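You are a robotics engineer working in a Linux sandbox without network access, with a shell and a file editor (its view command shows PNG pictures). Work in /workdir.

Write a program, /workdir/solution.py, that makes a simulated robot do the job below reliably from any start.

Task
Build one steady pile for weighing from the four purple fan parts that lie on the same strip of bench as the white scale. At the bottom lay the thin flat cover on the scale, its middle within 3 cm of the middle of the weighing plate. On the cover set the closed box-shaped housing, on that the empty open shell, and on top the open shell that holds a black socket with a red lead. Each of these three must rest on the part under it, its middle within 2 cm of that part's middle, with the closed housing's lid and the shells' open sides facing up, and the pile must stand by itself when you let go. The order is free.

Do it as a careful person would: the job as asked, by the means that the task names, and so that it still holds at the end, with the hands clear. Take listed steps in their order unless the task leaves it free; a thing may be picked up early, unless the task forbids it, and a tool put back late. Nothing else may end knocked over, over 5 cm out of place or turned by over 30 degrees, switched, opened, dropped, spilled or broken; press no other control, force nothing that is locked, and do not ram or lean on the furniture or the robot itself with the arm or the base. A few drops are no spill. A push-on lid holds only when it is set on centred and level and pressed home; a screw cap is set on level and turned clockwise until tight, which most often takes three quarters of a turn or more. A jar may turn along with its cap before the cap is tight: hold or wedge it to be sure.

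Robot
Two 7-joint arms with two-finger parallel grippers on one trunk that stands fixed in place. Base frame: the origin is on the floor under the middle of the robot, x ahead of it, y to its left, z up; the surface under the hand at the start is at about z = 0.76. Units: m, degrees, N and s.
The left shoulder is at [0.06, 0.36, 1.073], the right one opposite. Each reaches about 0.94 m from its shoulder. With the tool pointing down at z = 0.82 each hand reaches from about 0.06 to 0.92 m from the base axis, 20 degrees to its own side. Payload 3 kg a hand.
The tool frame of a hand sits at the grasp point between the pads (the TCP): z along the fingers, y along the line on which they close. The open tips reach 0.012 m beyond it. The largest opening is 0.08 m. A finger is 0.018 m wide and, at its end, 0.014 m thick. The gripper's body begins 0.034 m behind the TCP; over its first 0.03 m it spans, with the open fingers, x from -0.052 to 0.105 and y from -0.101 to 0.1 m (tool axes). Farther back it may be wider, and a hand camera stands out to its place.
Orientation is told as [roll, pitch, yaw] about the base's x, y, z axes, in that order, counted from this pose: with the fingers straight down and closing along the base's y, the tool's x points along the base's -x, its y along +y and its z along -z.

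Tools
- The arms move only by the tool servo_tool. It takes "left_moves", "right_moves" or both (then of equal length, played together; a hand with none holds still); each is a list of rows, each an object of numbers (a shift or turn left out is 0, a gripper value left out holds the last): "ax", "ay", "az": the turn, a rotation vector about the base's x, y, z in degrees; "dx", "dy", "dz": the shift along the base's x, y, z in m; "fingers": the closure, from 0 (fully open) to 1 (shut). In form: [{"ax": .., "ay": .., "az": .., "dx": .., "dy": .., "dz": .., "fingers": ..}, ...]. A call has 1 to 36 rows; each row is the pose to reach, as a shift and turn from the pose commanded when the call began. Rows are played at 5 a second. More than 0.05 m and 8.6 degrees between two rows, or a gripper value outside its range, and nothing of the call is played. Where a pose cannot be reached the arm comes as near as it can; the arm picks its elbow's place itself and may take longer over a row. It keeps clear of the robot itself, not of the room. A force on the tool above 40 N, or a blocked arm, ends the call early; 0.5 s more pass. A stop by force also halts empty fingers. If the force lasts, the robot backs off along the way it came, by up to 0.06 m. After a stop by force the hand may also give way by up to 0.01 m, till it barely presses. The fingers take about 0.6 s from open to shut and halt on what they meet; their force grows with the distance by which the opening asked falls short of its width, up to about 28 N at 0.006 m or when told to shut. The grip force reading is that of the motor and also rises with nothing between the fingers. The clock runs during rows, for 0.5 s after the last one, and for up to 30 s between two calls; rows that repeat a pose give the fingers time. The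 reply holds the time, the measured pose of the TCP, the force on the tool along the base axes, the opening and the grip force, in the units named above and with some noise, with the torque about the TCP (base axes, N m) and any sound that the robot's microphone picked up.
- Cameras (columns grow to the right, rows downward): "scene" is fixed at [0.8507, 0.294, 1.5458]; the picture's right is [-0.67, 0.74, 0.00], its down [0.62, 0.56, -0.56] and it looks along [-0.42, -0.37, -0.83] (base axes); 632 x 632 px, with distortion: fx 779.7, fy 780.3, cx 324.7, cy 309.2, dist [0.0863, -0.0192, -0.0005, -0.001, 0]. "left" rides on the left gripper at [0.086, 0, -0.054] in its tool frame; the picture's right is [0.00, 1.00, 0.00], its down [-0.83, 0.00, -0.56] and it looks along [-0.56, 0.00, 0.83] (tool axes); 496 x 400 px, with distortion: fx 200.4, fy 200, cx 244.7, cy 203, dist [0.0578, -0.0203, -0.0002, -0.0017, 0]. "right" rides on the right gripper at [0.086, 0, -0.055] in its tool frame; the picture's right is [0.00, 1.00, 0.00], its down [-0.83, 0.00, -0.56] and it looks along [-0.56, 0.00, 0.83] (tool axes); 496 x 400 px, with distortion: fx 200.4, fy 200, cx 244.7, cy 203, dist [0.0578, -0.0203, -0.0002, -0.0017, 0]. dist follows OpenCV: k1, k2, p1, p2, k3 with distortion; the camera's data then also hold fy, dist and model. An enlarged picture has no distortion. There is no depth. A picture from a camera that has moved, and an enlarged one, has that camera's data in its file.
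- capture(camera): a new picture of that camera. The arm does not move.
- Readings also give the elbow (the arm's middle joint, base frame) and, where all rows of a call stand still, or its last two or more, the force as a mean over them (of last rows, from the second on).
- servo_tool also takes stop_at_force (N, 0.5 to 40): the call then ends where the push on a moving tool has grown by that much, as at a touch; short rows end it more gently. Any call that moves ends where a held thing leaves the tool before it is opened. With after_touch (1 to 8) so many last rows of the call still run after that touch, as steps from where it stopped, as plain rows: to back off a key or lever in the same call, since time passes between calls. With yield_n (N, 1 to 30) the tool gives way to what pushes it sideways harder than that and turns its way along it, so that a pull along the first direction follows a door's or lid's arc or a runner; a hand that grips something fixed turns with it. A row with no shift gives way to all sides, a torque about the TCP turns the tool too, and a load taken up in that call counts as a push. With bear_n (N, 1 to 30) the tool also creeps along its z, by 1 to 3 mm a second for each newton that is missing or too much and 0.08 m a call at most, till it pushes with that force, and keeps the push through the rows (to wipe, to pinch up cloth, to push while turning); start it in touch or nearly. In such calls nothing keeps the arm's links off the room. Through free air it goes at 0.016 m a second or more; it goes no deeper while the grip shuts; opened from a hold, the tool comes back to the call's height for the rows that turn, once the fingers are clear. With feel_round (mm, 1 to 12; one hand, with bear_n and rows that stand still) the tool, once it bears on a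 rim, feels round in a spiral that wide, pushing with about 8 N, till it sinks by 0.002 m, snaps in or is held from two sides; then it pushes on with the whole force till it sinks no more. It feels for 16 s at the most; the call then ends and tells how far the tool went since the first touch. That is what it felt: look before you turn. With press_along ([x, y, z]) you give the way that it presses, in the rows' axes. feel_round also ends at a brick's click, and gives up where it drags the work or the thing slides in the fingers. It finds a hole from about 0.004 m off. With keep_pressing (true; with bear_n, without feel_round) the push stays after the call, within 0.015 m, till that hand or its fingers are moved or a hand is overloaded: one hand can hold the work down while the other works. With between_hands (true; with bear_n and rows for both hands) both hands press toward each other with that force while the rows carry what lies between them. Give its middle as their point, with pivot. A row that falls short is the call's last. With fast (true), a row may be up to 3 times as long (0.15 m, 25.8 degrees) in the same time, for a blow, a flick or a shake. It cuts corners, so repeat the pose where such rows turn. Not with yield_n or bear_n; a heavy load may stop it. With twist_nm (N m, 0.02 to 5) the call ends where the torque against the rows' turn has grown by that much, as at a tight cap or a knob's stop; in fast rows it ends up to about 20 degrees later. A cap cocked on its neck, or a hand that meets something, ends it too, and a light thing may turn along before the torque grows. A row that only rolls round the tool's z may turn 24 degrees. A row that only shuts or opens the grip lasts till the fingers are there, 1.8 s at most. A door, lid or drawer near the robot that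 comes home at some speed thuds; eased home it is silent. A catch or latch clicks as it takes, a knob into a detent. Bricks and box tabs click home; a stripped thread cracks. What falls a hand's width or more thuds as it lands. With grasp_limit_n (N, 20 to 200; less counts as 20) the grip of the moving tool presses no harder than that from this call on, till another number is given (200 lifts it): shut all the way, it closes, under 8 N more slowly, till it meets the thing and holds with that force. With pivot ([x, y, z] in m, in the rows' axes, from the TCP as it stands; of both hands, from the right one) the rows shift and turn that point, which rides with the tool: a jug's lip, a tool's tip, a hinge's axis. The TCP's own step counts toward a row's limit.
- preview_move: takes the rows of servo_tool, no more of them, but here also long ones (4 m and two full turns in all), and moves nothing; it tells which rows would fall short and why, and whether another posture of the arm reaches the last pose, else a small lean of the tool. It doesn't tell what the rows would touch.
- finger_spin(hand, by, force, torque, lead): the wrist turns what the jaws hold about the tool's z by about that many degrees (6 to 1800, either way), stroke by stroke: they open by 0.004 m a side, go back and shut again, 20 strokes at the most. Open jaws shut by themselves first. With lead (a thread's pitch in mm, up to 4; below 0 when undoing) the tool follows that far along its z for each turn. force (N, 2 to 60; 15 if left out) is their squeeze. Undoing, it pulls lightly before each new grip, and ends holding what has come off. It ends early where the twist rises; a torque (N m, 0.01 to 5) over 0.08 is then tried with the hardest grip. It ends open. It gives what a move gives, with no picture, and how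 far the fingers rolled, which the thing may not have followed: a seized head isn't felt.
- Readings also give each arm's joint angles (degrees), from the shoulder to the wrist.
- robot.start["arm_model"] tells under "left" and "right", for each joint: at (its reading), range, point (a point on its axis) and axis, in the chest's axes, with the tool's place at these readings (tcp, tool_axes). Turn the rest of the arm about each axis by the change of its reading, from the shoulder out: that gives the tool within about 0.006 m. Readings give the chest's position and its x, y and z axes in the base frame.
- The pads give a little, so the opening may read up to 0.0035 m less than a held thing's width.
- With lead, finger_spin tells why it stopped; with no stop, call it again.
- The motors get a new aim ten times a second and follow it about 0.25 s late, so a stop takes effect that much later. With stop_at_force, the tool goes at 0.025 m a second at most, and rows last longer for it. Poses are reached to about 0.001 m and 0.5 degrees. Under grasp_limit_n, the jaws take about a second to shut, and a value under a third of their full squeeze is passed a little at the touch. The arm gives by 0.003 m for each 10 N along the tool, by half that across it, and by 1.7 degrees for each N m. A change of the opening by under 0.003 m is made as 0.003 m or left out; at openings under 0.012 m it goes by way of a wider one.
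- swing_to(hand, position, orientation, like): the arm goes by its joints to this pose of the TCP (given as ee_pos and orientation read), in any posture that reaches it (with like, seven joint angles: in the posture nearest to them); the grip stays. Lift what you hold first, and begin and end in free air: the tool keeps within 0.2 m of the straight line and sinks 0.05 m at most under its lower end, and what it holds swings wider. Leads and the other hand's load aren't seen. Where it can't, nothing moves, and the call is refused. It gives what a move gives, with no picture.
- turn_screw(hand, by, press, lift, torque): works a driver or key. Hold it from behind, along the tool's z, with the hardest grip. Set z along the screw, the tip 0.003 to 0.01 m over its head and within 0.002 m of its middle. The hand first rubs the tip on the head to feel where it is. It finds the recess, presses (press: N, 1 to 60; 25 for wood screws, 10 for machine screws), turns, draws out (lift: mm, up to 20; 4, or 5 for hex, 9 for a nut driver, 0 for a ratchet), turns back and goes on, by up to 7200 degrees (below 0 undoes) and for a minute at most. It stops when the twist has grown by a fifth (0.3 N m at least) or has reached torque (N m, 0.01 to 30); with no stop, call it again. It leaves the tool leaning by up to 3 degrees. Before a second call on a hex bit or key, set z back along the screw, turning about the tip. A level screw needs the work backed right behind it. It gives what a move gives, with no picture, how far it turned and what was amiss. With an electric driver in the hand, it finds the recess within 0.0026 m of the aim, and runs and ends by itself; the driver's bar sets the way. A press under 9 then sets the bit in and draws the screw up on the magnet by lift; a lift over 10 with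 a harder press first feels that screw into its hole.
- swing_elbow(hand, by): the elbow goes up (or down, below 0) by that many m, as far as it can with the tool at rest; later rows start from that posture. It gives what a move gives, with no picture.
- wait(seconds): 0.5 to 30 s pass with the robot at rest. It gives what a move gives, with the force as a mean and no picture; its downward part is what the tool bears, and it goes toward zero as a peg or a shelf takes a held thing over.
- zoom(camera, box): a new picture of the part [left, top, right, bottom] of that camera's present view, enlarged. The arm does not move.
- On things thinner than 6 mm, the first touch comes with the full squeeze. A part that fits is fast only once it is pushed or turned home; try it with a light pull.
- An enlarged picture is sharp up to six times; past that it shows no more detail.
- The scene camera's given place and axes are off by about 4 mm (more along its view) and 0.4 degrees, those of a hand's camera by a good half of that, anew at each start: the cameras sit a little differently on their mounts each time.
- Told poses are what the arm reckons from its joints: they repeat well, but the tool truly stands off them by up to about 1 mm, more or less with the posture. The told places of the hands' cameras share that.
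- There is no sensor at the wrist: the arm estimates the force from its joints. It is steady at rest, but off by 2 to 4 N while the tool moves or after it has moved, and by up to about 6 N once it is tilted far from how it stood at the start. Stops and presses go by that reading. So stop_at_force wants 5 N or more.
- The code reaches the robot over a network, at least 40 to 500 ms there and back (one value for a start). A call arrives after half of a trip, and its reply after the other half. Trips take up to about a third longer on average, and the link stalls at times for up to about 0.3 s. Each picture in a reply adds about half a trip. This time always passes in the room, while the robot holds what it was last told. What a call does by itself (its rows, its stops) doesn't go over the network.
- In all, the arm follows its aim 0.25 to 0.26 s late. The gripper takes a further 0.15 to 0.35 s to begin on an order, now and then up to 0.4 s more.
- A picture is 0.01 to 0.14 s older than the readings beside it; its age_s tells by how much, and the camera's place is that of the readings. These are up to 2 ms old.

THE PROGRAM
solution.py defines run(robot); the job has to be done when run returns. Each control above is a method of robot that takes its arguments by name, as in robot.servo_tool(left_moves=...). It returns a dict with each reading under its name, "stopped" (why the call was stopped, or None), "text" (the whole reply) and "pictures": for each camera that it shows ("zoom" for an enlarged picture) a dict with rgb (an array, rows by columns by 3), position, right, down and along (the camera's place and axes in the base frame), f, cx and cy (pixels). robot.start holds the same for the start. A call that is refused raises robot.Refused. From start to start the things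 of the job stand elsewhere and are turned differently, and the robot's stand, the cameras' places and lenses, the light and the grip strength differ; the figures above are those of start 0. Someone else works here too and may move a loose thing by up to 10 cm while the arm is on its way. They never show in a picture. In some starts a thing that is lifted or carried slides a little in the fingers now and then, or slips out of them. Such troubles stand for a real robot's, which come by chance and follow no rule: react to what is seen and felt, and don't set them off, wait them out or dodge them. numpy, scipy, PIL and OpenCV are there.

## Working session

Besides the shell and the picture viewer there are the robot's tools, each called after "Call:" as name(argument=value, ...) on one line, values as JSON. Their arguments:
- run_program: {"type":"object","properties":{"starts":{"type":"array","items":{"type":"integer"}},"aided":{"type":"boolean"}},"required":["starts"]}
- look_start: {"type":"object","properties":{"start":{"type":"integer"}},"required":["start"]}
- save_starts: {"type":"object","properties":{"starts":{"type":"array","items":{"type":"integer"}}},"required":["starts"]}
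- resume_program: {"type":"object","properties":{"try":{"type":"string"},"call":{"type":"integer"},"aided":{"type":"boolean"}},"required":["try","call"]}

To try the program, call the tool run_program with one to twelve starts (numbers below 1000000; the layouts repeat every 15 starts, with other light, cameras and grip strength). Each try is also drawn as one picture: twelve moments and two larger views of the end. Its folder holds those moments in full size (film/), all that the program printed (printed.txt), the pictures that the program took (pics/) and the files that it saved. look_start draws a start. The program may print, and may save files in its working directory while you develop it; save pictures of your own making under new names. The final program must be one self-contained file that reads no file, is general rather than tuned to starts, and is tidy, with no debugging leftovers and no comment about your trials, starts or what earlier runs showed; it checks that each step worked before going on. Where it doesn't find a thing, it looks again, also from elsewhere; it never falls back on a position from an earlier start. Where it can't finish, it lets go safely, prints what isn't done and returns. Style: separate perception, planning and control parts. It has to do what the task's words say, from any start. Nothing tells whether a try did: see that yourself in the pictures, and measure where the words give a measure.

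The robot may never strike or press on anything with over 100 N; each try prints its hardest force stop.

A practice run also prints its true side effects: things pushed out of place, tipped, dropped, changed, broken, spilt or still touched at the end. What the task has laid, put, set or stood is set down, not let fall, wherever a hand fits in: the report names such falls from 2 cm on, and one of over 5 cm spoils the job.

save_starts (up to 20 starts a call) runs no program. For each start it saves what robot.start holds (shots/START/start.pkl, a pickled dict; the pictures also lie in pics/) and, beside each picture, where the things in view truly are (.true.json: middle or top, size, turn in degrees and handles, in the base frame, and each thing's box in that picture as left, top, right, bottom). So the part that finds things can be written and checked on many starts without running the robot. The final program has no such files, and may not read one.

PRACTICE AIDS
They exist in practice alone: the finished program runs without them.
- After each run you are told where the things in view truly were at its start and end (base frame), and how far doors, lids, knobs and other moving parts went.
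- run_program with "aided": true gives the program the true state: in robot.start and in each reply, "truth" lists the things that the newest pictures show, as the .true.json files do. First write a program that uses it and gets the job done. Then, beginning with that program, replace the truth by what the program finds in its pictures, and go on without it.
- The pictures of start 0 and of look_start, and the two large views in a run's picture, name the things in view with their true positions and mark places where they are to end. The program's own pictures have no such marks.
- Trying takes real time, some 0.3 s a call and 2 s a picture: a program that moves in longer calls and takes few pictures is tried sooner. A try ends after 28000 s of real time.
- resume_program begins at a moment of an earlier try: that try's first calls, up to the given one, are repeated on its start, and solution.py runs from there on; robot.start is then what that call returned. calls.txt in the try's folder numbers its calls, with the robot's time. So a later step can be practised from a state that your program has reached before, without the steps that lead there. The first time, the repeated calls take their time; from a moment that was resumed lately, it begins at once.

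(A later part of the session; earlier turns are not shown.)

View /workdir/v/m0.png

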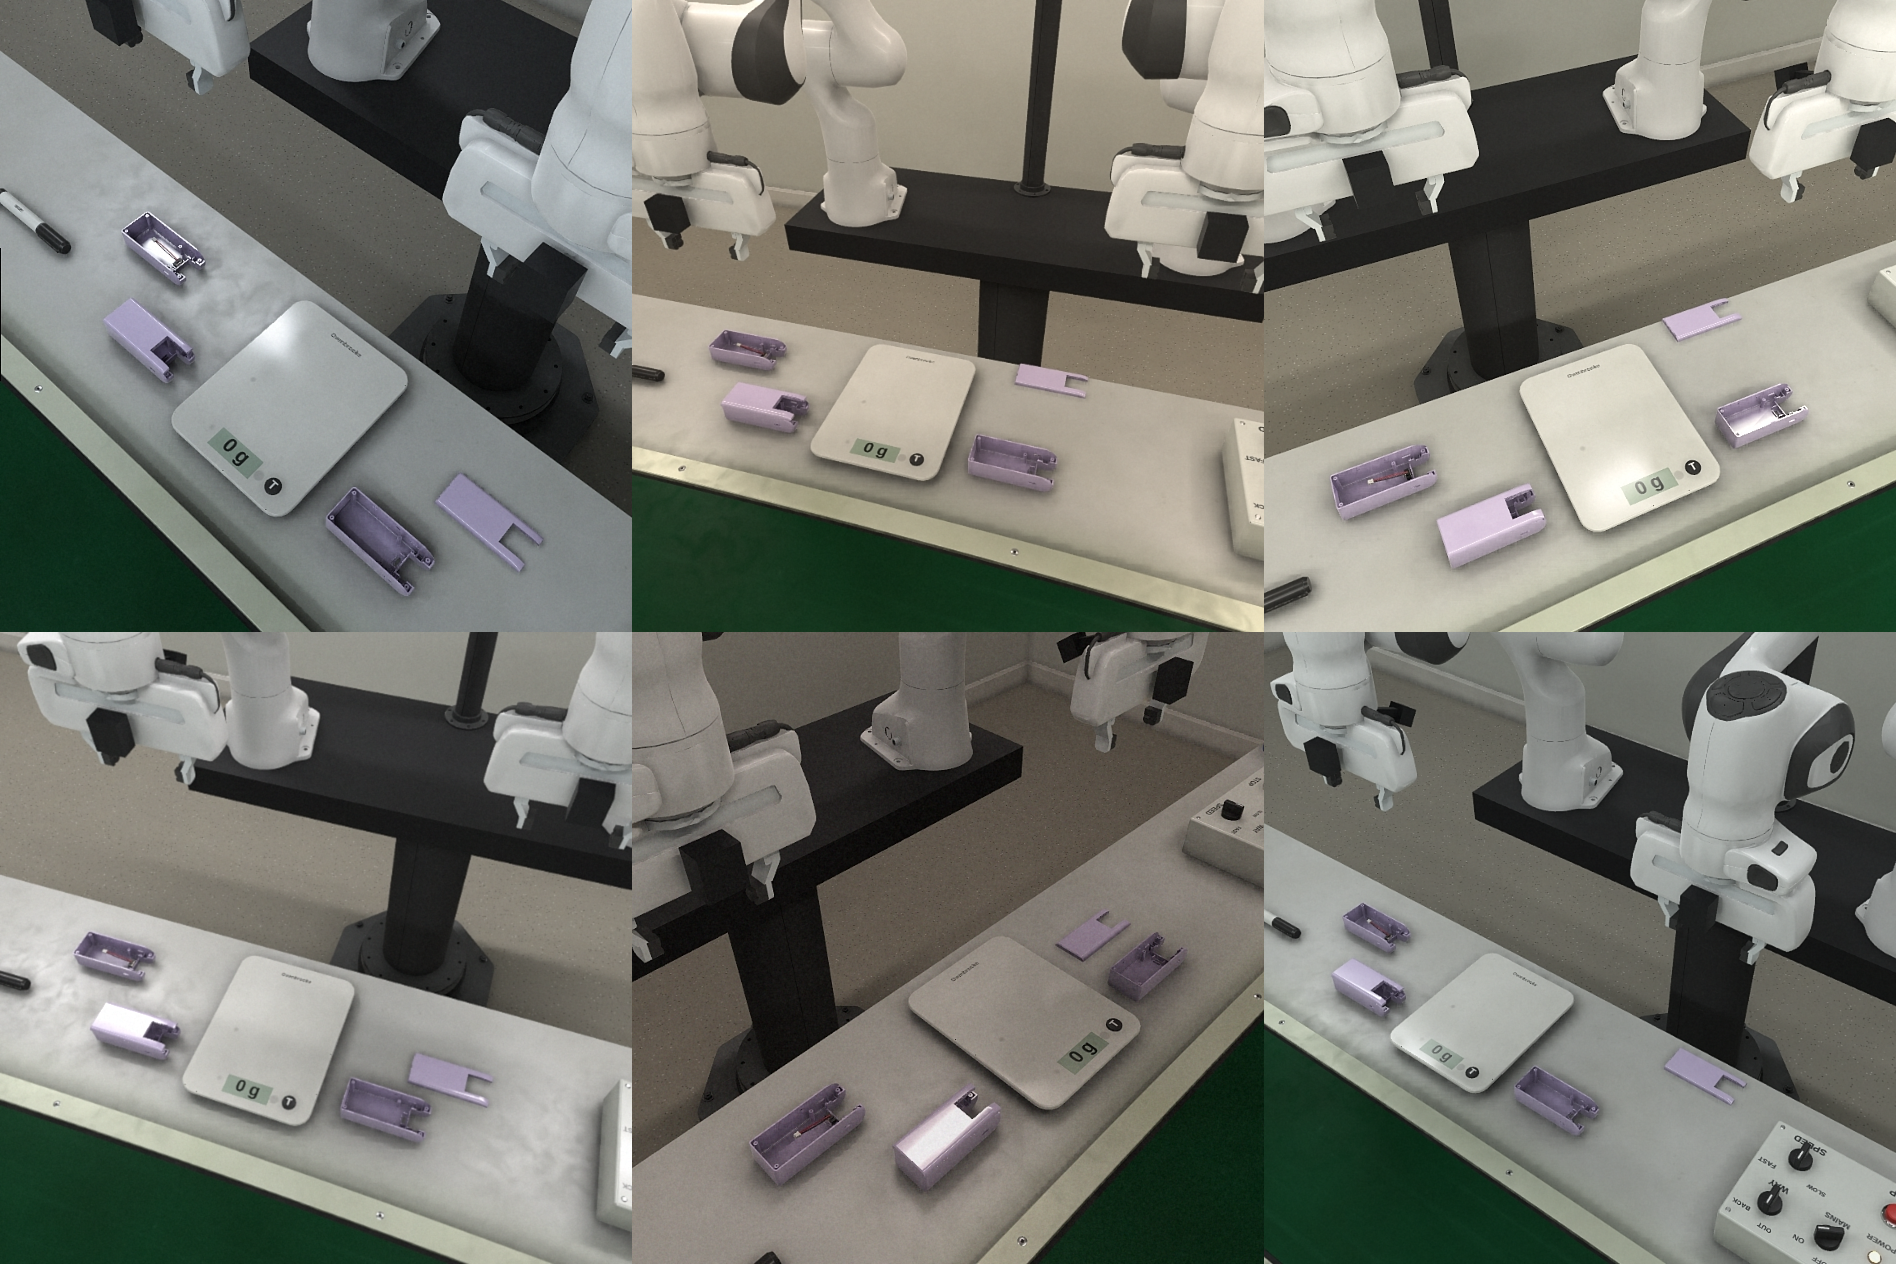

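View /workdir/v/m1.png

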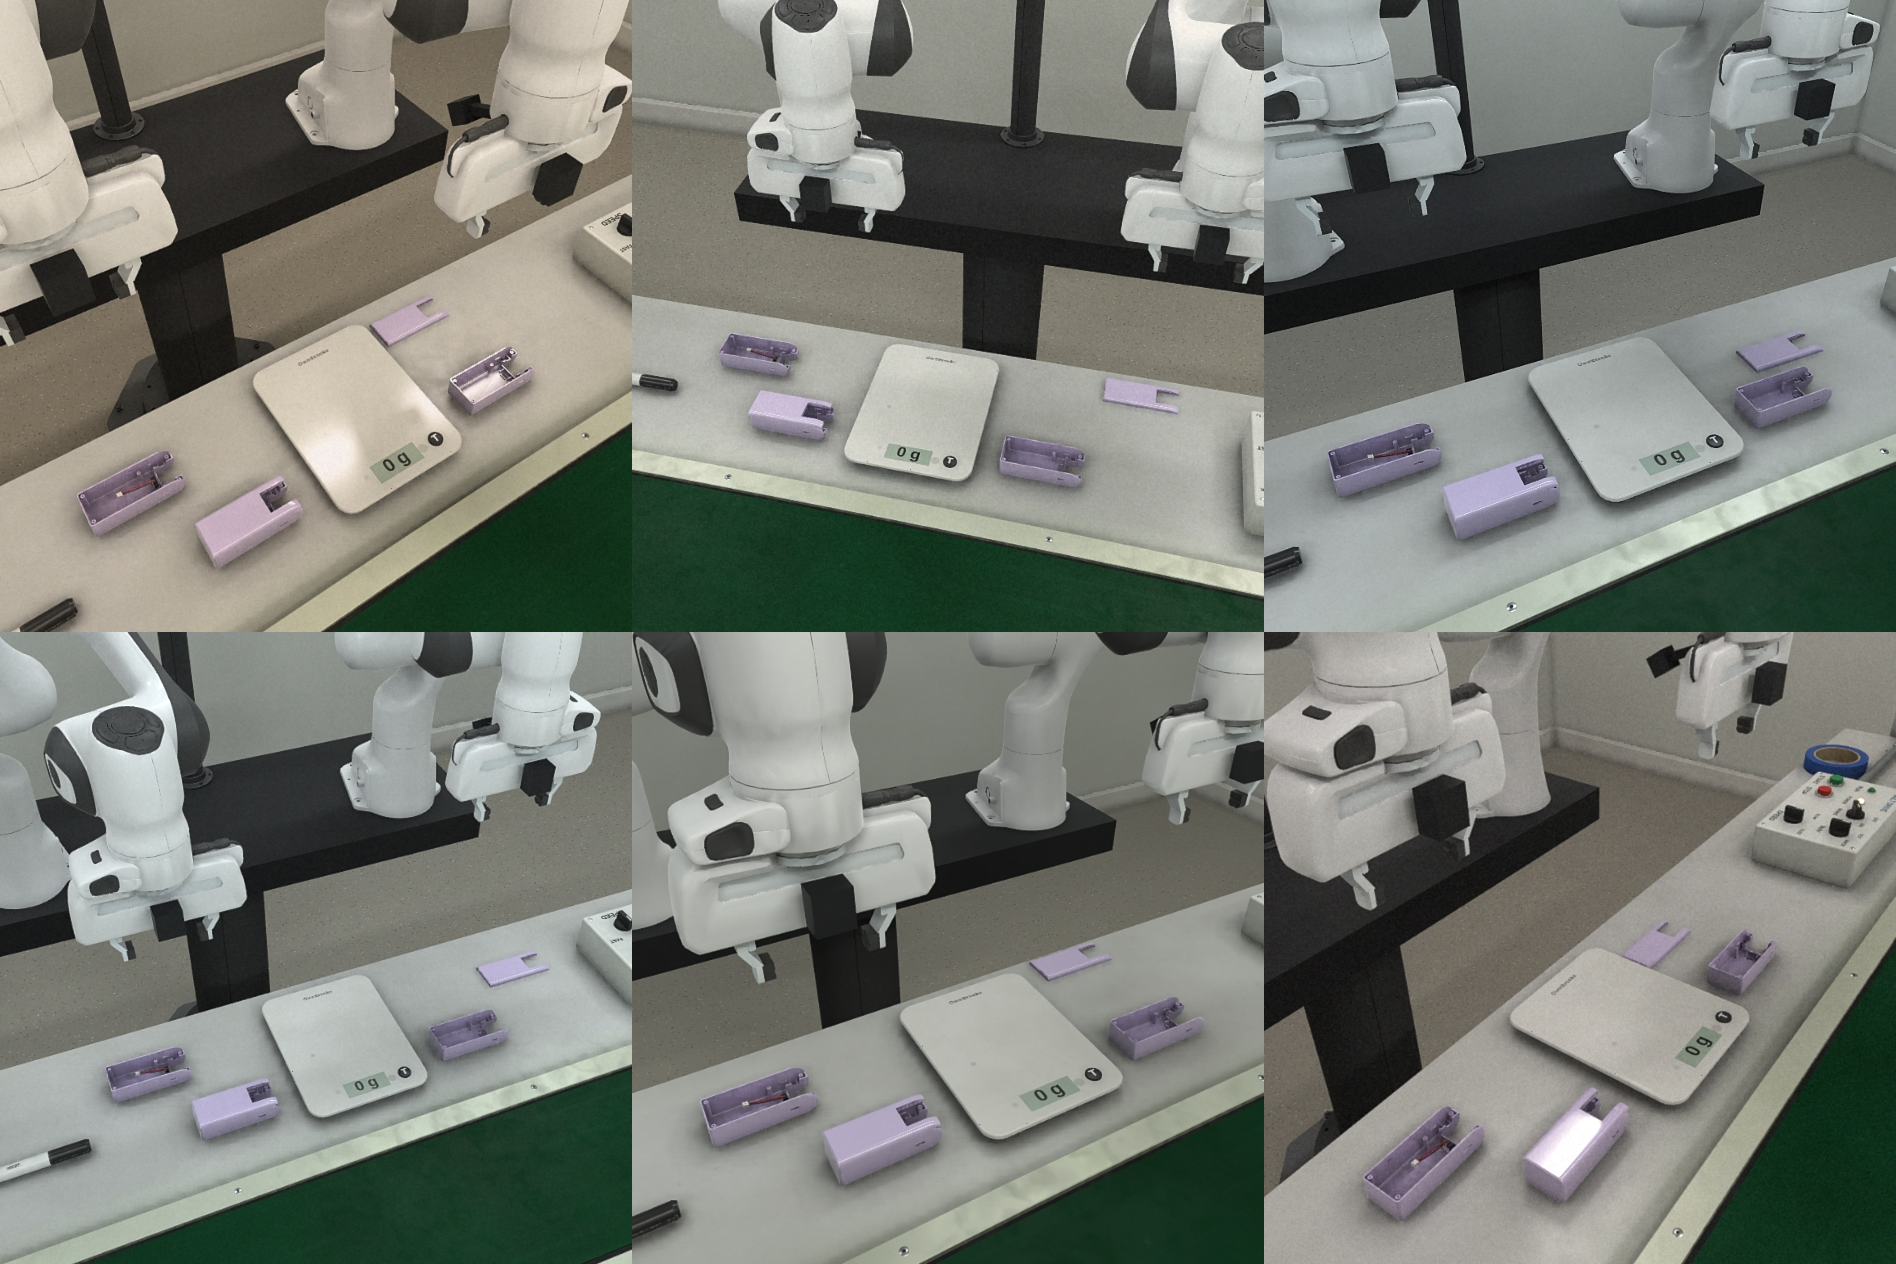

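View /workdir/v/m2.png

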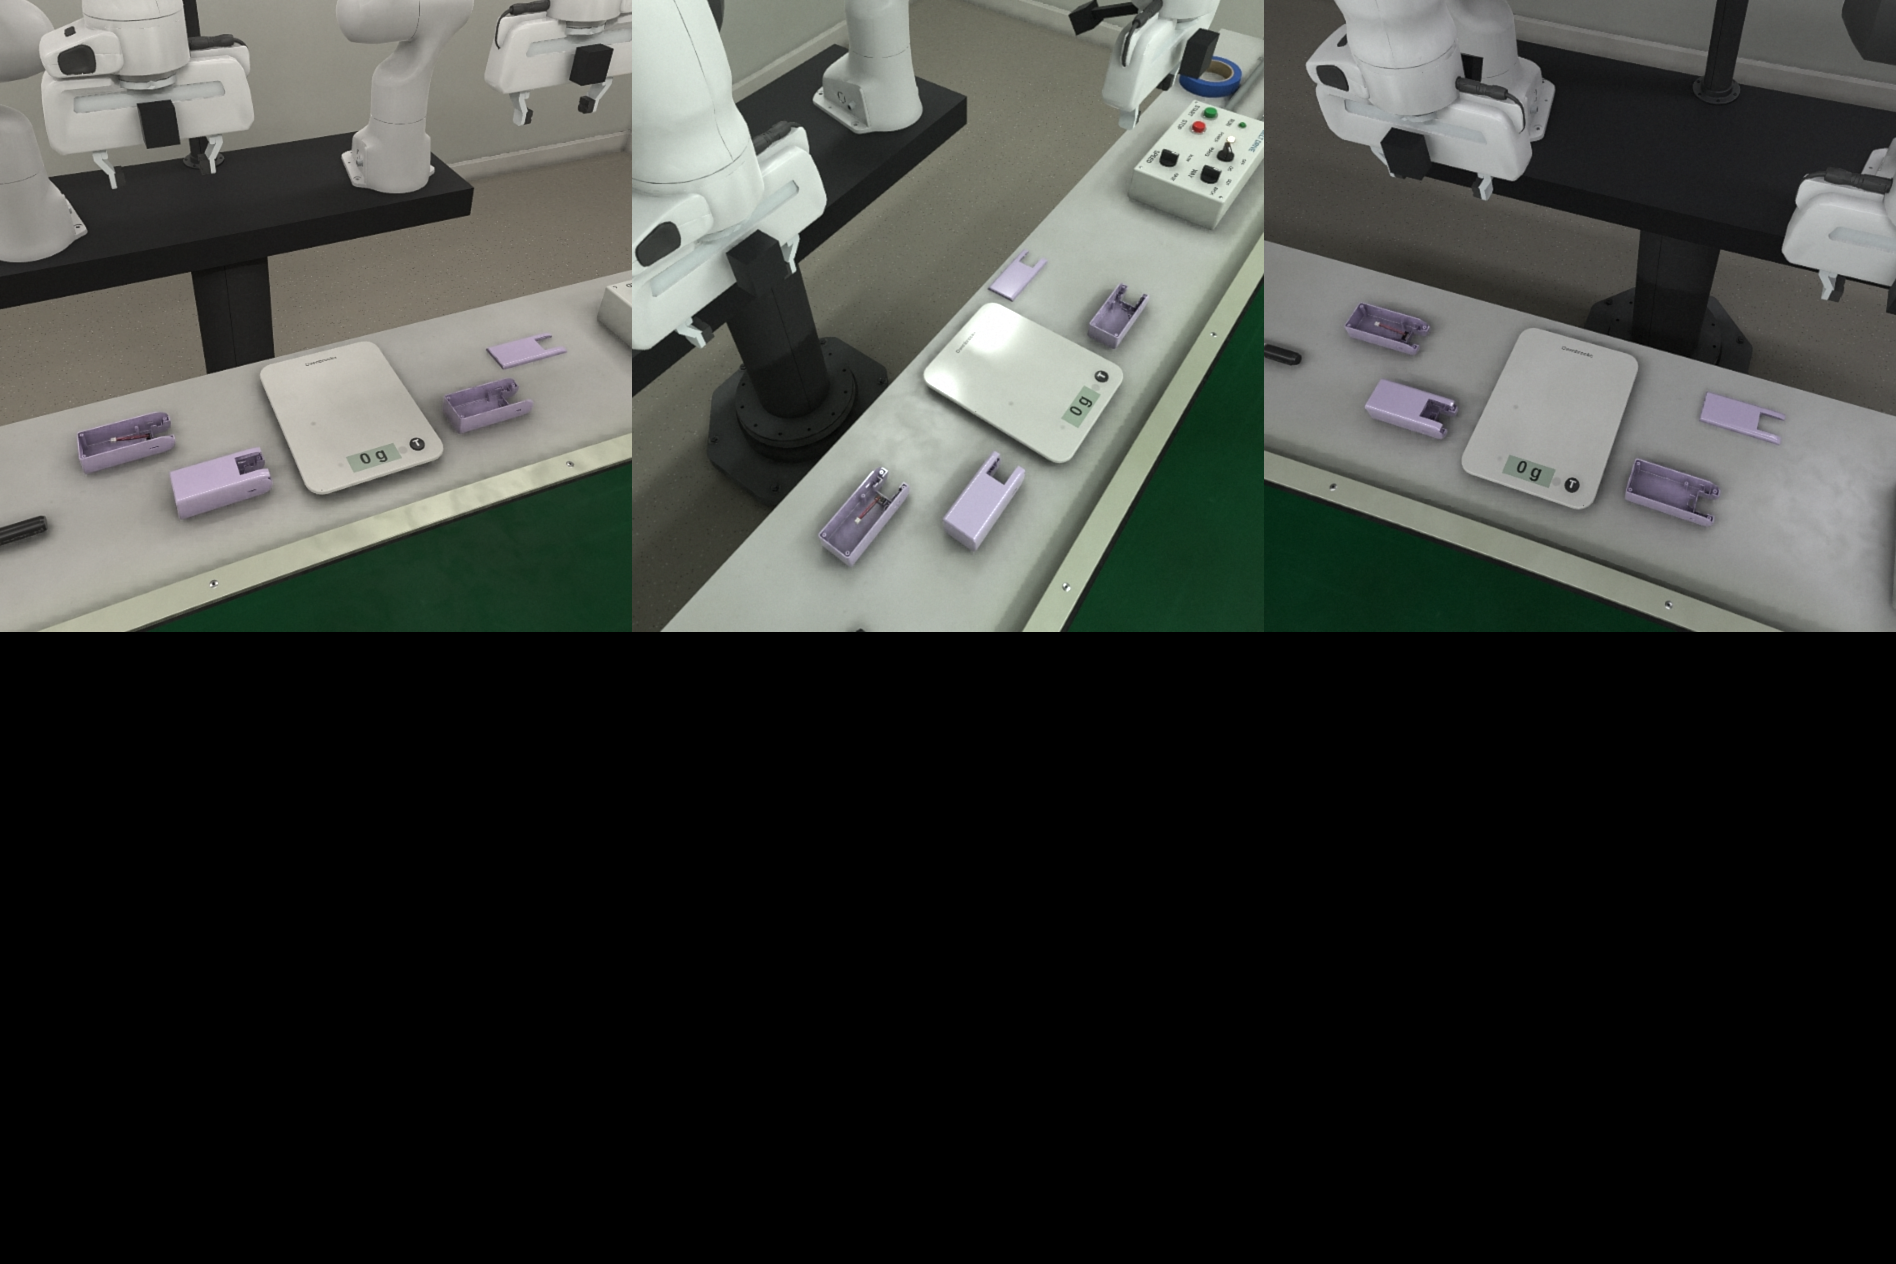

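```bash
cd /workdir; python3 -c "
import json,pickle
for s in range(15):
    T={}
    for c in ['scene','left','right']:
        for t in json.load(open(f'shots/{s}/pics/000_{c}.true.json'))['things']:
            k=(t['name'],tuple(t.get('centre',t.get('top'))))
            T.setdefault(k,[t,''])[1]+= c[0] if 'box' in t else ''
    d=pickle.load(open(f'shots/{s}/start.pkl','rb'))
    print('---',s,d['left_ee_pos'],d['right_ee_pos'],d['chest position'],d['pictures']['scene']['position'],d['pictures']['scene']['f'],d['pictures']['left']['f'])
    for k,(t,c) in sorted(T.items()):
        if 'belt' in k[0] and 'speed' not in k[0]: continue
        if 'button' in k[0] and 'small' in k[0]: continue
        print('  ',k[0],k[1],t.get('size'),t.get('yaw'),t.get('now',''),c)
"
```

```text
--- 0 [0.5002, 0.2009, 1.076] [0.5088, -0.2135, 1.074] [-0.0, -0.0001, 1.0729] [0.8507 0.294  1.5458] 779.7 200.4
   belt speed dial (0.564, 0.465, 0.827) None None 0.0 l
   charging socket (0.535, -0.236, 0.766) [0.006, 0.012, 0.012] 90.0  slr
   closed fan shell (0.635, -0.17, 0.774) [0.105, 0.044, 0.027] 90.0  slr
   fan cover (0.541, 0.236, 0.763) [0.102, 0.044, 0.006] 90.0  slr
   fan cover (0.635, -0.171, 0.79) [0.102, 0.044, 0.006] 90.0  slr
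   fan shell (0.635, 0.17, 0.774) [0.105, 0.044, 0.027] 90.0  slr
   kitchen scale (0.58, 0.0, 0.769) [0.17, 0.22, 0.018] 90.0  slr
   kitchen scale pan (0.562, 0.0, 0.778) [0.146, 0.14] 90.0  
   kitchen scale tare button (0.666, 0.055, 0.779) None None -0.0 slr
   marker pen (0.615, -0.42, 0.769) [0.135, 0.02, 0.018] 90.0  sr
   socket lead (0.536, -0.262, 0.779) None None -80.0 slr
   wired fan shell (0.535, -0.26, 0.774) [0.105, 0.044, 0.027] 90.0  slr
--- 1 [0.6023, 0.2813, 1.032] [0.613, -0.3048, 0.9767] [0.0, -0.0001, 1.073] [1.1453 0.1762 1.3567] 573.4 200.4
   belt speed dial (0.614, 0.415, 0.827) None None 0.0 sl
   charging socket (0.585, -0.287, 0.766) [0.006, 0.012, 0.012] 90.0  sr
   closed fan shell (0.685, -0.22, 0.774) [0.105, 0.044, 0.027] 90.0  slr
   fan cover (0.513, 0.144, 0.763) [0.102, 0.044, 0.006] 90.0  sl
   fan cover (0.685, -0.222, 0.79) [0.102, 0.044, 0.006] 90.0  sr
   fan shell (0.685, 0.12, 0.774) [0.105, 0.044, 0.027] 90.0  slr
   kitchen scale (0.63, -0.05, 0.769) [0.17, 0.22, 0.018] 90.0  slr
   kitchen scale pan (0.612, -0.05, 0.778) [0.146, 0.14] 90.0  
   marker pen (0.665, -0.47, 0.769) [0.135, 0.02, 0.018] 90.0  sr
   socket lead (0.586, -0.312, 0.779) None None -80.0 sr
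   wired fan shell (0.585, -0.31, 0.774) [0.105, 0.044, 0.027] 90.0  sr
--- 2 [0.6433, 0.2106, 1.0295] [0.5402, -0.2384, 1.0553] [-0.0, -0.0002, 1.0728] [ 1.0825 -0.2724  1.4557] 687.3 200.4
   belt speed dial (0.664, 0.415, 0.827) None None 0.0 l
   charging socket (0.635, -0.287, 0.766) [0.006, 0.012, 0.012] 90.0  sr
   closed fan shell (0.735, -0.22, 0.774) [0.105, 0.044, 0.027] 90.0  slr
   fan cover (0.562, 0.142, 0.763) [0.102, 0.044, 0.006] 90.0  slr
   fan cover (0.735, -0.222, 0.79) [0.102, 0.044, 0.006] 90.0  slr
   fan shell (0.735, 0.12, 0.774) [0.105, 0.044, 0.027] 90.0  slr
   kitchen scale (0.68, -0.05, 0.769) [0.17, 0.22, 0.018] 90.0  slr
   kitchen scale pan (0.662, -0.05, 0.778) [0.146, 0.14] 90.0  
   kitchen scale tare button (0.766, 0.005, 0.779) None None -0.0 slr
   marker pen (0.715, -0.47, 0.769) [0.135, 0.02, 0.018] 90.0  sr
   socket lead (0.636, -0.312, 0.779) None None -80.0 sr
   wired fan shell (0.635, -0.31, 0.774) [0.105, 0.044, 0.027] 90.0  sr
--- 3 [0.4877, 0.183, 1.055] [0.5517, -0.2829, 1.0695] [0.0, -0.0, 1.0731] [1.0581 0.1009 1.5234] 631.6 200.4
   belt speed dial (0.664, 0.365, 0.827) None None 0.0 sl
   charging socket (0.635, -0.337, 0.766) [0.006, 0.012, 0.012] 90.0  slr
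   closed fan shell (0.735, -0.27, 0.774) [0.105, 0.044, 0.027] 90.0  slr
   fan cover (0.663, 0.136, 0.763) [0.102, 0.044, 0.006] 90.0  slr
   fan cover (0.735, -0.272, 0.79) [0.102, 0.044, 0.006] 90.0  slr
   fan shell (0.735, 0.07, 0.774) [0.105, 0.044, 0.027] 90.0  slr
   kitchen scale (0.68, -0.1, 0.769) [0.17, 0.22, 0.018] 90.0  slr
   kitchen scale pan (0.662, -0.1, 0.778) [0.146, 0.14] 90.0  
   kitchen scale tare button (0.766, -0.045, 0.779) None None -0.0 slr
   marker pen (0.715, -0.52, 0.769) [0.135, 0.02, 0.018] 90.0  sr
   socket lead (0.636, -0.362, 0.779) None None -80.0 sr
   wired fan shell (0.635, -0.36, 0.774) [0.105, 0.044, 0.027] 90.0  slr
--- 4 [0.5506, 0.2115, 1.0034] [0.5362, -0.3307, 1.0287] [0.0001, 0.0001, 1.0729] [ 0.9762 -0.5041  1.3891] 729.7 200.4
   belt speed dial (0.614, 0.415, 0.827) None None 0.0 sl
   charging socket (0.585, -0.286, 0.766) [0.006, 0.012, 0.012] 90.0  sr
   closed fan shell (0.685, -0.22, 0.774) [0.105, 0.044, 0.027] 90.0  slr
   fan cover (0.597, 0.131, 0.763) [0.102, 0.044, 0.006] 90.0  slr
   fan cover (0.685, -0.221, 0.79) [0.102, 0.044, 0.006] 90.0  slr
   fan shell (0.685, 0.12, 0.774) [0.105, 0.044, 0.027] 90.0  slr
   kitchen scale (0.63, -0.05, 0.769) [0.17, 0.22, 0.018] 90.0  slr
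   kitchen scale pan (0.612, -0.05, 0.778) [0.146, 0.14] 90.0  
   kitchen scale tare button (0.716, 0.005, 0.779) None None -0.0 slr
   marker pen (0.665, -0.47, 0.769) [0.135, 0.02, 0.018] 90.0  sr
   socket lead (0.586, -0.312, 0.779) None None -80.0 sr
   wired fan shell (0.585, -0.31, 0.774) [0.105, 0.044, 0.027] 90.0  sr
--- 5 [0.5593, 0.2446, 1.0345] [0.6008, -0.2652, 1.0528] [0.0002, -0.0001, 1.0729] [1.211  0.5414 1.6541] 850.4 200.4
   belt speed dial (0.614, 0.415, 0.827) None None 0.0 sl
   charging socket (0.585, -0.286, 0.766) [0.006, 0.012, 0.012] 90.0  sr
   closed fan shell (0.685, -0.22, 0.774) [0.105, 0.044, 0.027] 90.0  slr
   fan cover (0.527, 0.248, 0.763) [0.102, 0.044, 0.006] 90.0  sl
   fan cover (0.685, -0.221, 0.79) [0.102, 0.044, 0.006] 90.0  slr
   fan shell (0.685, 0.12, 0.774) [0.105, 0.044, 0.027] 90.0  slr
   kitchen scale (0.63, -0.05, 0.769) [0.17, 0.22, 0.018] 90.0  slr
   kitchen scale pan (0.612, -0.05, 0.778) [0.146, 0.14] 90.0  
   kitchen scale tare button (0.716, 0.005, 0.779) None None -0.0 slr
   marker pen (0.665, -0.47, 0.769) [0.135, 0.02, 0.018] 90.0  sr
   socket lead (0.586, -0.312, 0.779) None None -80.0 sr
   wired fan shell (0.585, -0.31, 0.774) [0.105, 0.044, 0.027] 90.0  sr
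--- 6 [0.5809, 0.1934, 0.9998] [0.5061, -0.2483, 1.0438] [0.0, 0.0001, 1.073] [ 0.952  -0.2834  1.4851] 705.0 200.4
   belt speed dial (0.564, 0.465, 0.827) None None 0.0 sl
   charging socket (0.535, -0.236, 0.766) [0.006, 0.012, 0.012] 90.0  sr
   closed fan shell (0.635, -0.17, 0.774) [0.105, 0.044, 0.027] 90.0  slr
   fan cover (0.496, 0.15, 0.763) [0.102, 0.044, 0.006] 90.0  slr
   fan cover (0.635, -0.171, 0.79) [0.102, 0.044, 0.006] 90.0  slr
   fan shell (0.635, 0.17, 0.774) [0.105, 0.044, 0.027] 90.0  slr
   kitchen scale (0.58, 0.0, 0.769) [0.17, 0.22, 0.018] 90.0  slr
   kitchen scale pan (0.562, 0.0, 0.778) [0.146, 0.14] 90.0  
   kitchen scale tare button (0.666, 0.055, 0.779) None None -0.0 slr
   marker pen (0.615, -0.42, 0.769) [0.135, 0.02, 0.018] 90.0  sr
   socket lead (0.536, -0.262, 0.779) None None -80.0 sr
   wired fan shell (0.535, -0.26, 0.774) [0.105, 0.044, 0.027] 90.0  sr
--- 7 [0.5298, 0.324, 1.0023] [0.5085, -0.1572, 0.9825] [0.0001, 0.0001, 1.073] [1.3804 0.2181 1.6555] 852.9 200.4
   belt speed dial (0.614, 0.465, 0.827) None None 0.0 sl
   charging socket (0.585, -0.237, 0.766) [0.006, 0.012, 0.012] 90.0  sr
   closed fan shell (0.685, -0.17, 0.774) [0.105, 0.044, 0.027] 90.0  slr
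   fan cover (0.528, 0.286, 0.763) [0.102, 0.044, 0.006] 90.0  sl
   fan cover (0.685, -0.172, 0.79) [0.102, 0.044, 0.006] 90.0  slr
   fan shell (0.685, 0.17, 0.774) [0.105, 0.044, 0.027] 90.0  slr
   kitchen scale (0.63, 0.0, 0.769) [0.17, 0.22, 0.018] 90.0  slr
   kitchen scale pan (0.612, 0.0, 0.778) [0.146, 0.14] 90.0  
   kitchen scale tare button (0.716, 0.055, 0.779) None None -0.0 slr
   socket lead (0.586, -0.262, 0.779) None None -80.0 sr
   wired fan shell (0.585, -0.26, 0.774) [0.105, 0.044, 0.027] 90.0  sr
--- 8 [0.4884, 0.2285, 0.9886] [0.4613, -0.2643, 0.9879] [-0.0, 0.0001, 1.073] [ 1.1489 -0.3495  1.3223] 707.8 200.4
   belt speed dial (0.614, 0.415, 0.827) None None 0.0 l
   charging socket (0.585, -0.286, 0.766) [0.006, 0.012, 0.012] 90.0  sr
   closed fan shell (0.685, -0.22, 0.774) [0.105, 0.044, 0.027] 90.0  slr
   fan cover (0.605, 0.18, 0.763) [0.102, 0.044, 0.006] 90.0  slr
   fan cover (0.685, -0.221, 0.79) [0.102, 0.044, 0.006] 90.0  slr
   fan shell (0.685, 0.12, 0.774) [0.105, 0.044, 0.027] 90.0  slr
   kitchen scale (0.63, -0.05, 0.769) [0.17, 0.22, 0.018] 90.0  slr
   kitchen scale pan (0.612, -0.05, 0.778) [0.146, 0.14] 90.0  
   kitchen scale tare button (0.716, 0.005, 0.779) None None -0.0 slr
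   marker pen (0.665, -0.47, 0.769) [0.135, 0.02, 0.018] 90.0  sr
   socket lead (0.586, -0.312, 0.779) None None -80.0 sr
   wired fan shell (0.585, -0.31, 0.774) [0.105, 0.044, 0.027] 90.0  sr
--- 9 [0.5309, 0.2915, 1.0305] [0.5677, -0.2053, 0.9816] [-0.0001, -0.0001, 1.073] [ 1.3477 -0.311   1.6803] 852.9 200.4
   belt speed dial (0.614, 0.465, 0.827) None None 0.0 sl
   charging socket (0.585, -0.236, 0.766) [0.006, 0.012, 0.012] 90.0  sr
   closed fan shell (0.685, -0.17, 0.774) [0.105, 0.044, 0.027] 90.0  slr
   fan cover (0.584, 0.304, 0.763) [0.102, 0.044, 0.006] 90.0  sl
   fan cover (0.685, -0.171, 0.79) [0.102, 0.044, 0.006] 90.0  slr
   fan shell (0.685, 0.17, 0.774) [0.105, 0.044, 0.027] 90.0  slr
   kitchen scale (0.63, 0.0, 0.769) [0.17, 0.22, 0.018] 90.0  slr
   kitchen scale pan (0.612, 0.0, 0.778) [0.146, 0.14] 90.0  
   kitchen scale tare button (0.716, 0.055, 0.779) None None -0.0 slr
   marker pen (0.665, -0.42, 0.769) [0.135, 0.02, 0.018] 90.0  sr
   socket lead (0.586, -0.262, 0.779) None None -80.0 sr
   wired fan shell (0.585, -0.26, 0.774) [0.105, 0.044, 0.027] 90.0  sr
--- 10 [0.5689, 0.2654, 0.972] [0.644, -0.2474, 0.9781] [0.0001, 0.0, 1.073] [ 1.1208 -0.3779  1.3095] 703.1 200.4
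   belt speed dial (0.614, 0.415, 0.827) None None 0.0 l
   charging socket (0.585, -0.286, 0.766) [0.006, 0.012, 0.012] 90.0  sr
   closed fan shell (0.685, -0.22, 0.774) [0.105, 0.044, 0.027] 90.0  sr
   fan cover (0.52, 0.122, 0.763) [0.102, 0.044, 0.006] 90.0  sl
   fan cover (0.685, -0.221, 0.79) [0.102, 0.044, 0.006] 90.0  sr
   fan shell (0.685, 0.12, 0.774) [0.105, 0.044, 0.027] 90.0  slr
   kitchen scale (0.63, -0.05, 0.769) [0.17, 0.22, 0.018] 90.0  slr
   kitchen scale pan (0.612, -0.05, 0.778) [0.146, 0.14] 90.0  
   kitchen scale tare button (0.716, 0.005, 0.779) None None -0.0 slr
   marker pen (0.665, -0.47, 0.769) [0.135, 0.02, 0.018] 90.0  sr
   socket lead (0.586, -0.312, 0.779) None None -80.0 sr
   wired fan shell (0.585, -0.31, 0.774) [0.105, 0.044, 0.027] 90.0  sr
--- 11 [0.5406, 0.2089, 1.007] [0.478, -0.2279, 1.0134] [0.0001, 0.0, 1.0732] [ 0.9065 -0.582   1.3183] 742.9 200.4
   belt speed dial (0.564, 0.415, 0.827) None None 0.0 sl
   charging socket (0.535, -0.287, 0.766) [0.006, 0.012, 0.012] 90.0  sr
   closed fan shell (0.635, -0.22, 0.774) [0.105, 0.044, 0.027] 90.0  slr
   fan cover (0.524, 0.1, 0.763) [0.102, 0.044, 0.006] 90.0  slr
   fan cover (0.635, -0.222, 0.79) [0.102, 0.044, 0.006] 90.0  slr
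   fan shell (0.635, 0.12, 0.774) [0.105, 0.044, 0.027] 90.0  slr
   kitchen scale (0.58, -0.05, 0.769) [0.17, 0.22, 0.018] 90.0  slr
   kitchen scale pan (0.562, -0.05, 0.778) [0.146, 0.14] 90.0  
   kitchen scale tare button (0.666, 0.005, 0.779) None None -0.0 slr
   marker pen (0.615, -0.47, 0.769) [0.135, 0.02, 0.018] 90.0  r
   socket lead (0.536, -0.312, 0.779) None None -80.0 sr
   wired fan shell (0.535, -0.31, 0.774) [0.105, 0.044, 0.027] 90.0  sr
--- 12 [0.5543, 0.3274, 1.0656] [0.5439, -0.1586, 1.0648] [-0.0001, 0.0, 1.0731] [ 1.2137 -0.2248  1.3724] 658.8 200.4
   belt speed dial (0.664, 0.465, 0.827) None None 0.0 sl
   charging socket (0.635, -0.236, 0.766) [0.006, 0.012, 0.012] 90.0  sr
   closed fan shell (0.735, -0.17, 0.774) [0.105, 0.044, 0.027] 90.0  slr
   fan cover (0.653, 0.284, 0.763) [0.102, 0.044, 0.006] 90.0  slr
   fan cover (0.735, -0.171, 0.79) [0.102, 0.044, 0.006] 90.0  slr
   fan shell (0.735, 0.17, 0.774) [0.105, 0.044, 0.027] 90.0  slr
   kitchen scale (0.68, 0.0, 0.769) [0.17, 0.22, 0.018] 90.0  slr
   kitchen scale pan (0.662, 0.0, 0.778) [0.146, 0.14] 90.0  
   kitchen scale tare button (0.766, 0.055, 0.779) None None -0.0 slr
   socket lead (0.636, -0.262, 0.779) None None -80.0 sr
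   wired fan shell (0.635, -0.26, 0.774) [0.105, 0.044, 0.027] 90.0  sr
--- 13 [0.631, 0.1837, 1.0624] [0.4783, -0.3016, 1.0632] [-0.0, -0.0, 1.0731] [ 0.8516 -0.5022  1.492 ] 659.1 200.4
   belt speed dial (0.614, 0.415, 0.827) None None 0.0 sl
   charging socket (0.585, -0.286, 0.766) [0.006, 0.012, 0.012] 90.0  s
   closed fan shell (0.685, -0.22, 0.774) [0.105, 0.044, 0.027] 90.0  slr
   fan cover (0.523, 0.113, 0.763) [0.102, 0.044, 0.006] 90.0  slr
   fan cover (0.685, -0.221, 0.79) [0.102, 0.044, 0.006] 90.0  slr
   fan shell (0.685, 0.12, 0.774) [0.105, 0.044, 0.027] 90.0  slr
   kitchen scale (0.63, -0.05, 0.769) [0.17, 0.22, 0.018] 90.0  slr
   kitchen scale pan (0.612, -0.05, 0.778) [0.146, 0.14] 90.0  
   kitchen scale tare button (0.716, 0.005, 0.779) None None -0.0 slr
   marker pen (0.665, -0.47, 0.769) [0.135, 0.02, 0.018] 90.0  sr
   socket lead (0.586, -0.312, 0.779) None None -80.0 sr
   wired fan shell (0.585, -0.31, 0.774) [0.105, 0.044, 0.027] 90.0  sr
--- 14 [0.5243, 0.2543, 1.0733] [0.494, -0.1935, 1.0578] [-0.0001, -0.0001, 1.0731] [0.9299 0.1235 1.5438] 662.3 200.4
   belt speed dial (0.564, 0.415, 0.827) None None 0.0 l
   charging socket (0.535, -0.286, 0.766) [0.006, 0.012, 0.012] 90.0  sr
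   closed fan shell (0.635, -0.22, 0.774) [0.105, 0.044, 0.027] 90.0  slr
   fan cover (0.506, 0.18, 0.763) [0.102, 0.044, 0.006] 90.0  slr
   fan cover (0.635, -0.221, 0.79) [0.102, 0.044, 0.006] 90.0  slr
   fan shell (0.635, 0.12, 0.774) [0.105, 0.044, 0.027] 90.0  slr
   kitchen scale (0.58, -0.05, 0.769) [0.17, 0.22, 0.018] 90.0  slr
   kitchen scale pan (0.562, -0.05, 0.778) [0.146, 0.14] 90.0  
   kitchen scale tare button (0.666, 0.005, 0.779) None None -0.0 slr
   socket lead (0.536, -0.312, 0.779) None None -80.0 sr
   wired fan shell (0.535, -0.31, 0.774) [0.105, 0.044, 0.027] 90.0  sr
```

```bash
cd /workdir; cat > ctl_dev.py <<'EOF'
import numpy as np, pickle
from scipy.spatial.transform import Rotation as Rot
R0=np.diag([-1.,1.,-1.])
def ori(o): return Rot.from_euler('xyz',o,degrees=True)
class A:
    def __init__(s,robot): s.r=robot; s.last=robot.start
    def pos(s,h): return np.array(s.last[h+'_ee_pos'])
    def go(s,h,p,o,f=None,step=0.04,hold=1,**kw):
        p0=s.pos(h); r0=ori(s.last[h+'_orientation']); d=np.array(p)-p0
        rv=(ori(o)*r0.inv()).as_rotvec(degrees=True)
        n=int(max(1,np.ceil(np.linalg.norm(d)/step),np.ceil(np.linalg.norm(rv)/8)))
        rows=[]
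        for i in list(range(1,n+1))+[n]*hold:
            t=i/n
            r=dict(dx=d[0]*t,dy=d[1]*t,dz=d[2]*t,ax=rv[0]*t,ay=rv[1]*t,az=rv[2]*t)
            if f is not None: r['fingers']=f
            rows.append({k:float(v) for k,v in r.items()})
        s.last=s.r.servo_tool(**{h+'_moves':rows},**kw)
        L=s.last
        print('go',h,np.round(p,4),o,'->',L['time'],L[h+'_ee_pos'],L[h+'_orientation'],L[h+'_force'],L[h+'_finger_gap'],L[h+'_grasp_force'],L[h+'_joint angles'],L['stopped'],list(L.get('pictures',{})))
        return L
def proj(c,P):
    d=np.array(P)-c['position']; z=d@c['along']
    return np.array([c['cx']+c['f']*(d@c['right'])/z,c['cy']+c['f']*(d@c['down'])/z])
EOF
cat ctl_dev.py > solution.py; cat >> solution.py <<'EOF'
def run(robot):
    a=A(robot)
    T=robot.start['truth']; print(T)
    th=T['things'] if isinstance(T,dict) and 'things' in T else T
    def find(n): return [np.array(t['centre']) for t in th if t['name']==n and t['centre'][2]<0.785][0]
    sc=robot.start['pictures']['scene']
    for n in ['fan cover','closed fan shell','fan shell','wired fan shell']:
        u,v=proj(sc,find(n))
        z=robot.zoom(camera='scene',box=[int(u-60),int(v-60),int(u+60),int(v+60)])
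        print({k:(v if k!='rgb' else v.shape) for k,v in z['pictures']['zoom'].items()})
    print(z['text'])
    for n,h,yaw in [('fan cover','left',-90),('fan shell','left',-90),('closed fan shell','right',90),('wired fan shell','right',90)]:
        p=find(n)
        L=a.go(h,[p[0],p[1],0.87],[0,0,yaw])
        print(L['text'])
        c=robot.capture(camera=h)['pictures'][h]
        u,v=proj(c,p)
        z=robot.zoom(camera=h,box=[int(u-80),int(v-80),int(u+80),int(v+80)])
        print({k:(v if k!='rgb' else v.shape) for k,v in z['pictures']['zoom'].items()})
        if n=='fan shell': a.go(h,[0.5,0.35,1.0],[0,0,-90])
EOF
```

```text
(no output)
```

Call:
run_program(starts=[8], aided=true)

```text
start 8: the program ran to its end; ended at 13 s after 17 calls; force stops 0; side effects: none; picture: runs/002_start8/film.png
truly, at the start (base frame, m): fan cover middle [0.605, 0.18, 0.763], turned 90.0 degrees; kitchen scale pan top [0.612, -0.05, 0.778], turned 90.0 degrees; closed fan shell middle [0.685, -0.22, 0.774], turned 90.0 degrees; fan shell middle [0.685, 0.12, 0.774], turned 90.0 degrees; fan cover middle [0.685, -0.221, 0.79], turned 90.0 degrees; wired fan shell middle [0.585, -0.31, 0.774], turned 90.0 degrees; socket lead middle [0.586, -0.312, 0.779], turned to -80.0 degrees (shut 0.0, open 105.0); charging socket middle [0.585, -0.286, 0.766], turned 90.0 degrees; small button middle [0.599, -0.29, 0.764], turned 90.0 degrees; belt speed dial middle [0.614, 0.415, 0.827], turned to 0.0 degrees (shut -60.0, open 60.0); belt direction switch middle [0.684, 0.412, 0.827], turned to 0.0 degrees (shut 0.0, open 60.0); kitchen scale middle [0.63, -0.05, 0.769], turned 90.0 degrees; belt mains switch middle [0.684, 0.478, 0.827], turned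 to 60.0 degrees (shut 0.0, open 60.0); marker pen middle [0.665, -0.47, 0.769], turned 90.0 degrees; belt stop button middle [0.618, 0.525, 0.825], slid to -0.0 (shut 0.0, open 0.004); kitchen scale tare button middle [0.716, 0.005, 0.779], slid to -0.0 (shut 0.0, open 0.002)
truly, at the end (base frame, m): fan cover middle [0.605, 0.18, 0.763], turned 90.0 degrees; kitchen scale pan top [0.612, -0.05, 0.778], turned 90.0 degrees; closed fan shell middle [0.685, -0.22, 0.774], turned 90.0 degrees; fan shell middle [0.685, 0.12, 0.774], turned 90.0 degrees; fan cover middle [0.685, -0.221, 0.79], turned 90.0 degrees; wired fan shell middle [0.585, -0.31, 0.774], turned 90.0 degrees; socket lead middle [0.586, -0.312, 0.779], turned to -80.0 degrees (shut 0.0, open 105.0); charging socket middle [0.585, -0.286, 0.766], turned 90.0 degrees; small button middle [0.599, -0.29, 0.764], turned 90.0 degrees; marker pen middle [0.665, -0.47, 0.769], turned 90.0 degrees; kitchen scale middle [0.63, -0.05, 0.769], turned 90.0 degrees; kitchen scale tare button middle [0.716, 0.005, 0.779], slid to -0.0 (shut 0.0, open 0.002)
truly, parts that move: socket lead turns from 0 (shut) to 105 (open) degrees: -80 at the start, -80 to -80 on the way, -80 at the end; belt speed dial turns from -60 (shut) to 60 (open) degrees: 0 at the start, 0 to 0 on the way, 0 at the end; belt direction switch turns from 0 (shut) to 60 (open) degrees: 0 at the start, 0 to 0 on the way, 0 at the end; belt mains switch turns from 0 (shut) to 60 (open) degrees: 60 at the start, 60 to 60 on the way, 60 at the end; belt stop button slides from 0 (shut) to 4 (open) mm: -0 at the start, -0 to -0 on the way, -0 at the end; kitchen scale tare button slides from 0 (shut) to 2 (open) mm: -0 at the start, -0 to -0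 on the way, -0 at the end
4999, 0.3497, 0.9999] [0.1, -0.1, -90.0] [1.7, -1.4, 0.4] 0.08 0.0 [-3.7, -13.0, 5.0, 144.5, 1.7, 48.4, -89.9] None []
go right [ 0.685 -0.22   0.87 ] [0, 0, 90] -> 11.4 [0.6849, -0.2199, 0.8693] [0.1, 0.1, 90.1] [0.6, 0.4, -3.1] 0.08 0.0 [2.9, 31.1, 10.5, 106.6, -8.1, 43.2, -72.3] None []
time: 11.4
left_ee_pos: [0.5, 0.3499, 0.9998]
left_orientation: [0.0, -0.1, -90.0]
left_force: [0.4, 0.2, 0.1]
left_torque: [0.09, 0.12, -0.05]
left_finger_gap: 0.08
left_grasp_force: 0.1
left_joint angles: [-3.7, -13.0, 4.9, 144.5, 1.6, 48.5, -89.9]
left_elbow: [0.0689, 0.3531, 1.399]
right_ee_pos: [0.6849, -0.2199, 0.8693]
right_orientation: [0.1, 0.1, 90.1]
right_force: [0.6, 0.4, -3.1]
right_torque: [-0.17, 0.13, 0.0]
right_finger_gap: 0.08
right_grasp_force: 0.0
right_joint angles: [2.9, 31.1, 10.5, 106.6, -8.1, 43.2, -72.3]
right_elbow: [0.292, -0.3331, 1.302]
right joints allow a turn about the tool's z of: [230.0, -160.0]
chest position: [0.0002, 0.0001, 1.073]
chest axes: [[1.0, 0.0, -0.0002], [0.0, 1.0, 0.0], [0.0002, 0.0, 1.0]]
{'position': array([ 0.6844, -0.3054,  0.9249]), 'right': array([-1.e+00, -8.e-04,  5.e-04]), 'down': array([-3.000e-04,  8.283e-01,  5.602e-01]), 'along': array([-0.0009,  0.5602, -0.8283]), 'f': 497.7, 'cx': 251.6, 'cy': 235.8, 'age_s': 0.025, 'rgb': (394, 496, 3)}
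go right [ 0.585 -0.31   0.87 ] [0, 0, 90] -> 13.2 [0.5849, -0.3105, 0.8706] [0.0, 0.1, 90.0] [1.1, 0.7, -2.4] 0.08 0.1 [-5.4, 15.5, 10.4, 132.0, -5.3, 32.8, -80.8] None []
time: 13.2
left_ee_pos: [0.4999, 0.3495, 0.9998]
left_orientation: [0.0, -0.1, -90.0]
left_force: [1.8, 0.2, 0.2]
left_torque: [0.14, 0.21, -0.02]
left_finger_gap: 0.08
left_grasp_force: 0.0
left_joint angles: [-3.6, -13.0, 5.0, 144.4, 1.6, 48.5, -89.9]
left_elbow: [0.0698, 0.353, 1.399]
right_ee_pos: [0.5849, -0.3105, 0.8706]
right_orientation: [0.0, 0.1, 90.0]
right_force: [1.1, 0.7, -2.4]
right_torque: [0.03, 0.12, 0.01]
right_finger_gap: 0.08
right_grasp_force: 0.1
right_joint angles: [-5.4, 15.5, 10.4, 132.0, -5.3, 32.8, -80.8]
right_elbow: [0.2231, -0.3599, 1.356]
right joints allow a turn about the tool's z of: [210.0, -160.0]
chest position: [-0.0, 0.0001, 1.073]
chest axes: [[1.0, -0.0001, 0.0], [0.0001, 1.0, 0.0], [0.0, 0.0, 1.0]]
{'position': array([ 0.584 , -0.3965,  0.9248]), 'right': array([-1.e+00,  2.e-04, -2.e-03]), 'down': array([-8.000e-04,  8.261e-01,  5.636e-01]), 'along': array([ 0.0018,  0.5636, -0.8261]), 'f': 497.7, 'cx': 251.6, 'cy': 235.8, 'age_s': 0.042, 'rgb': (394, 496, 3)}
```

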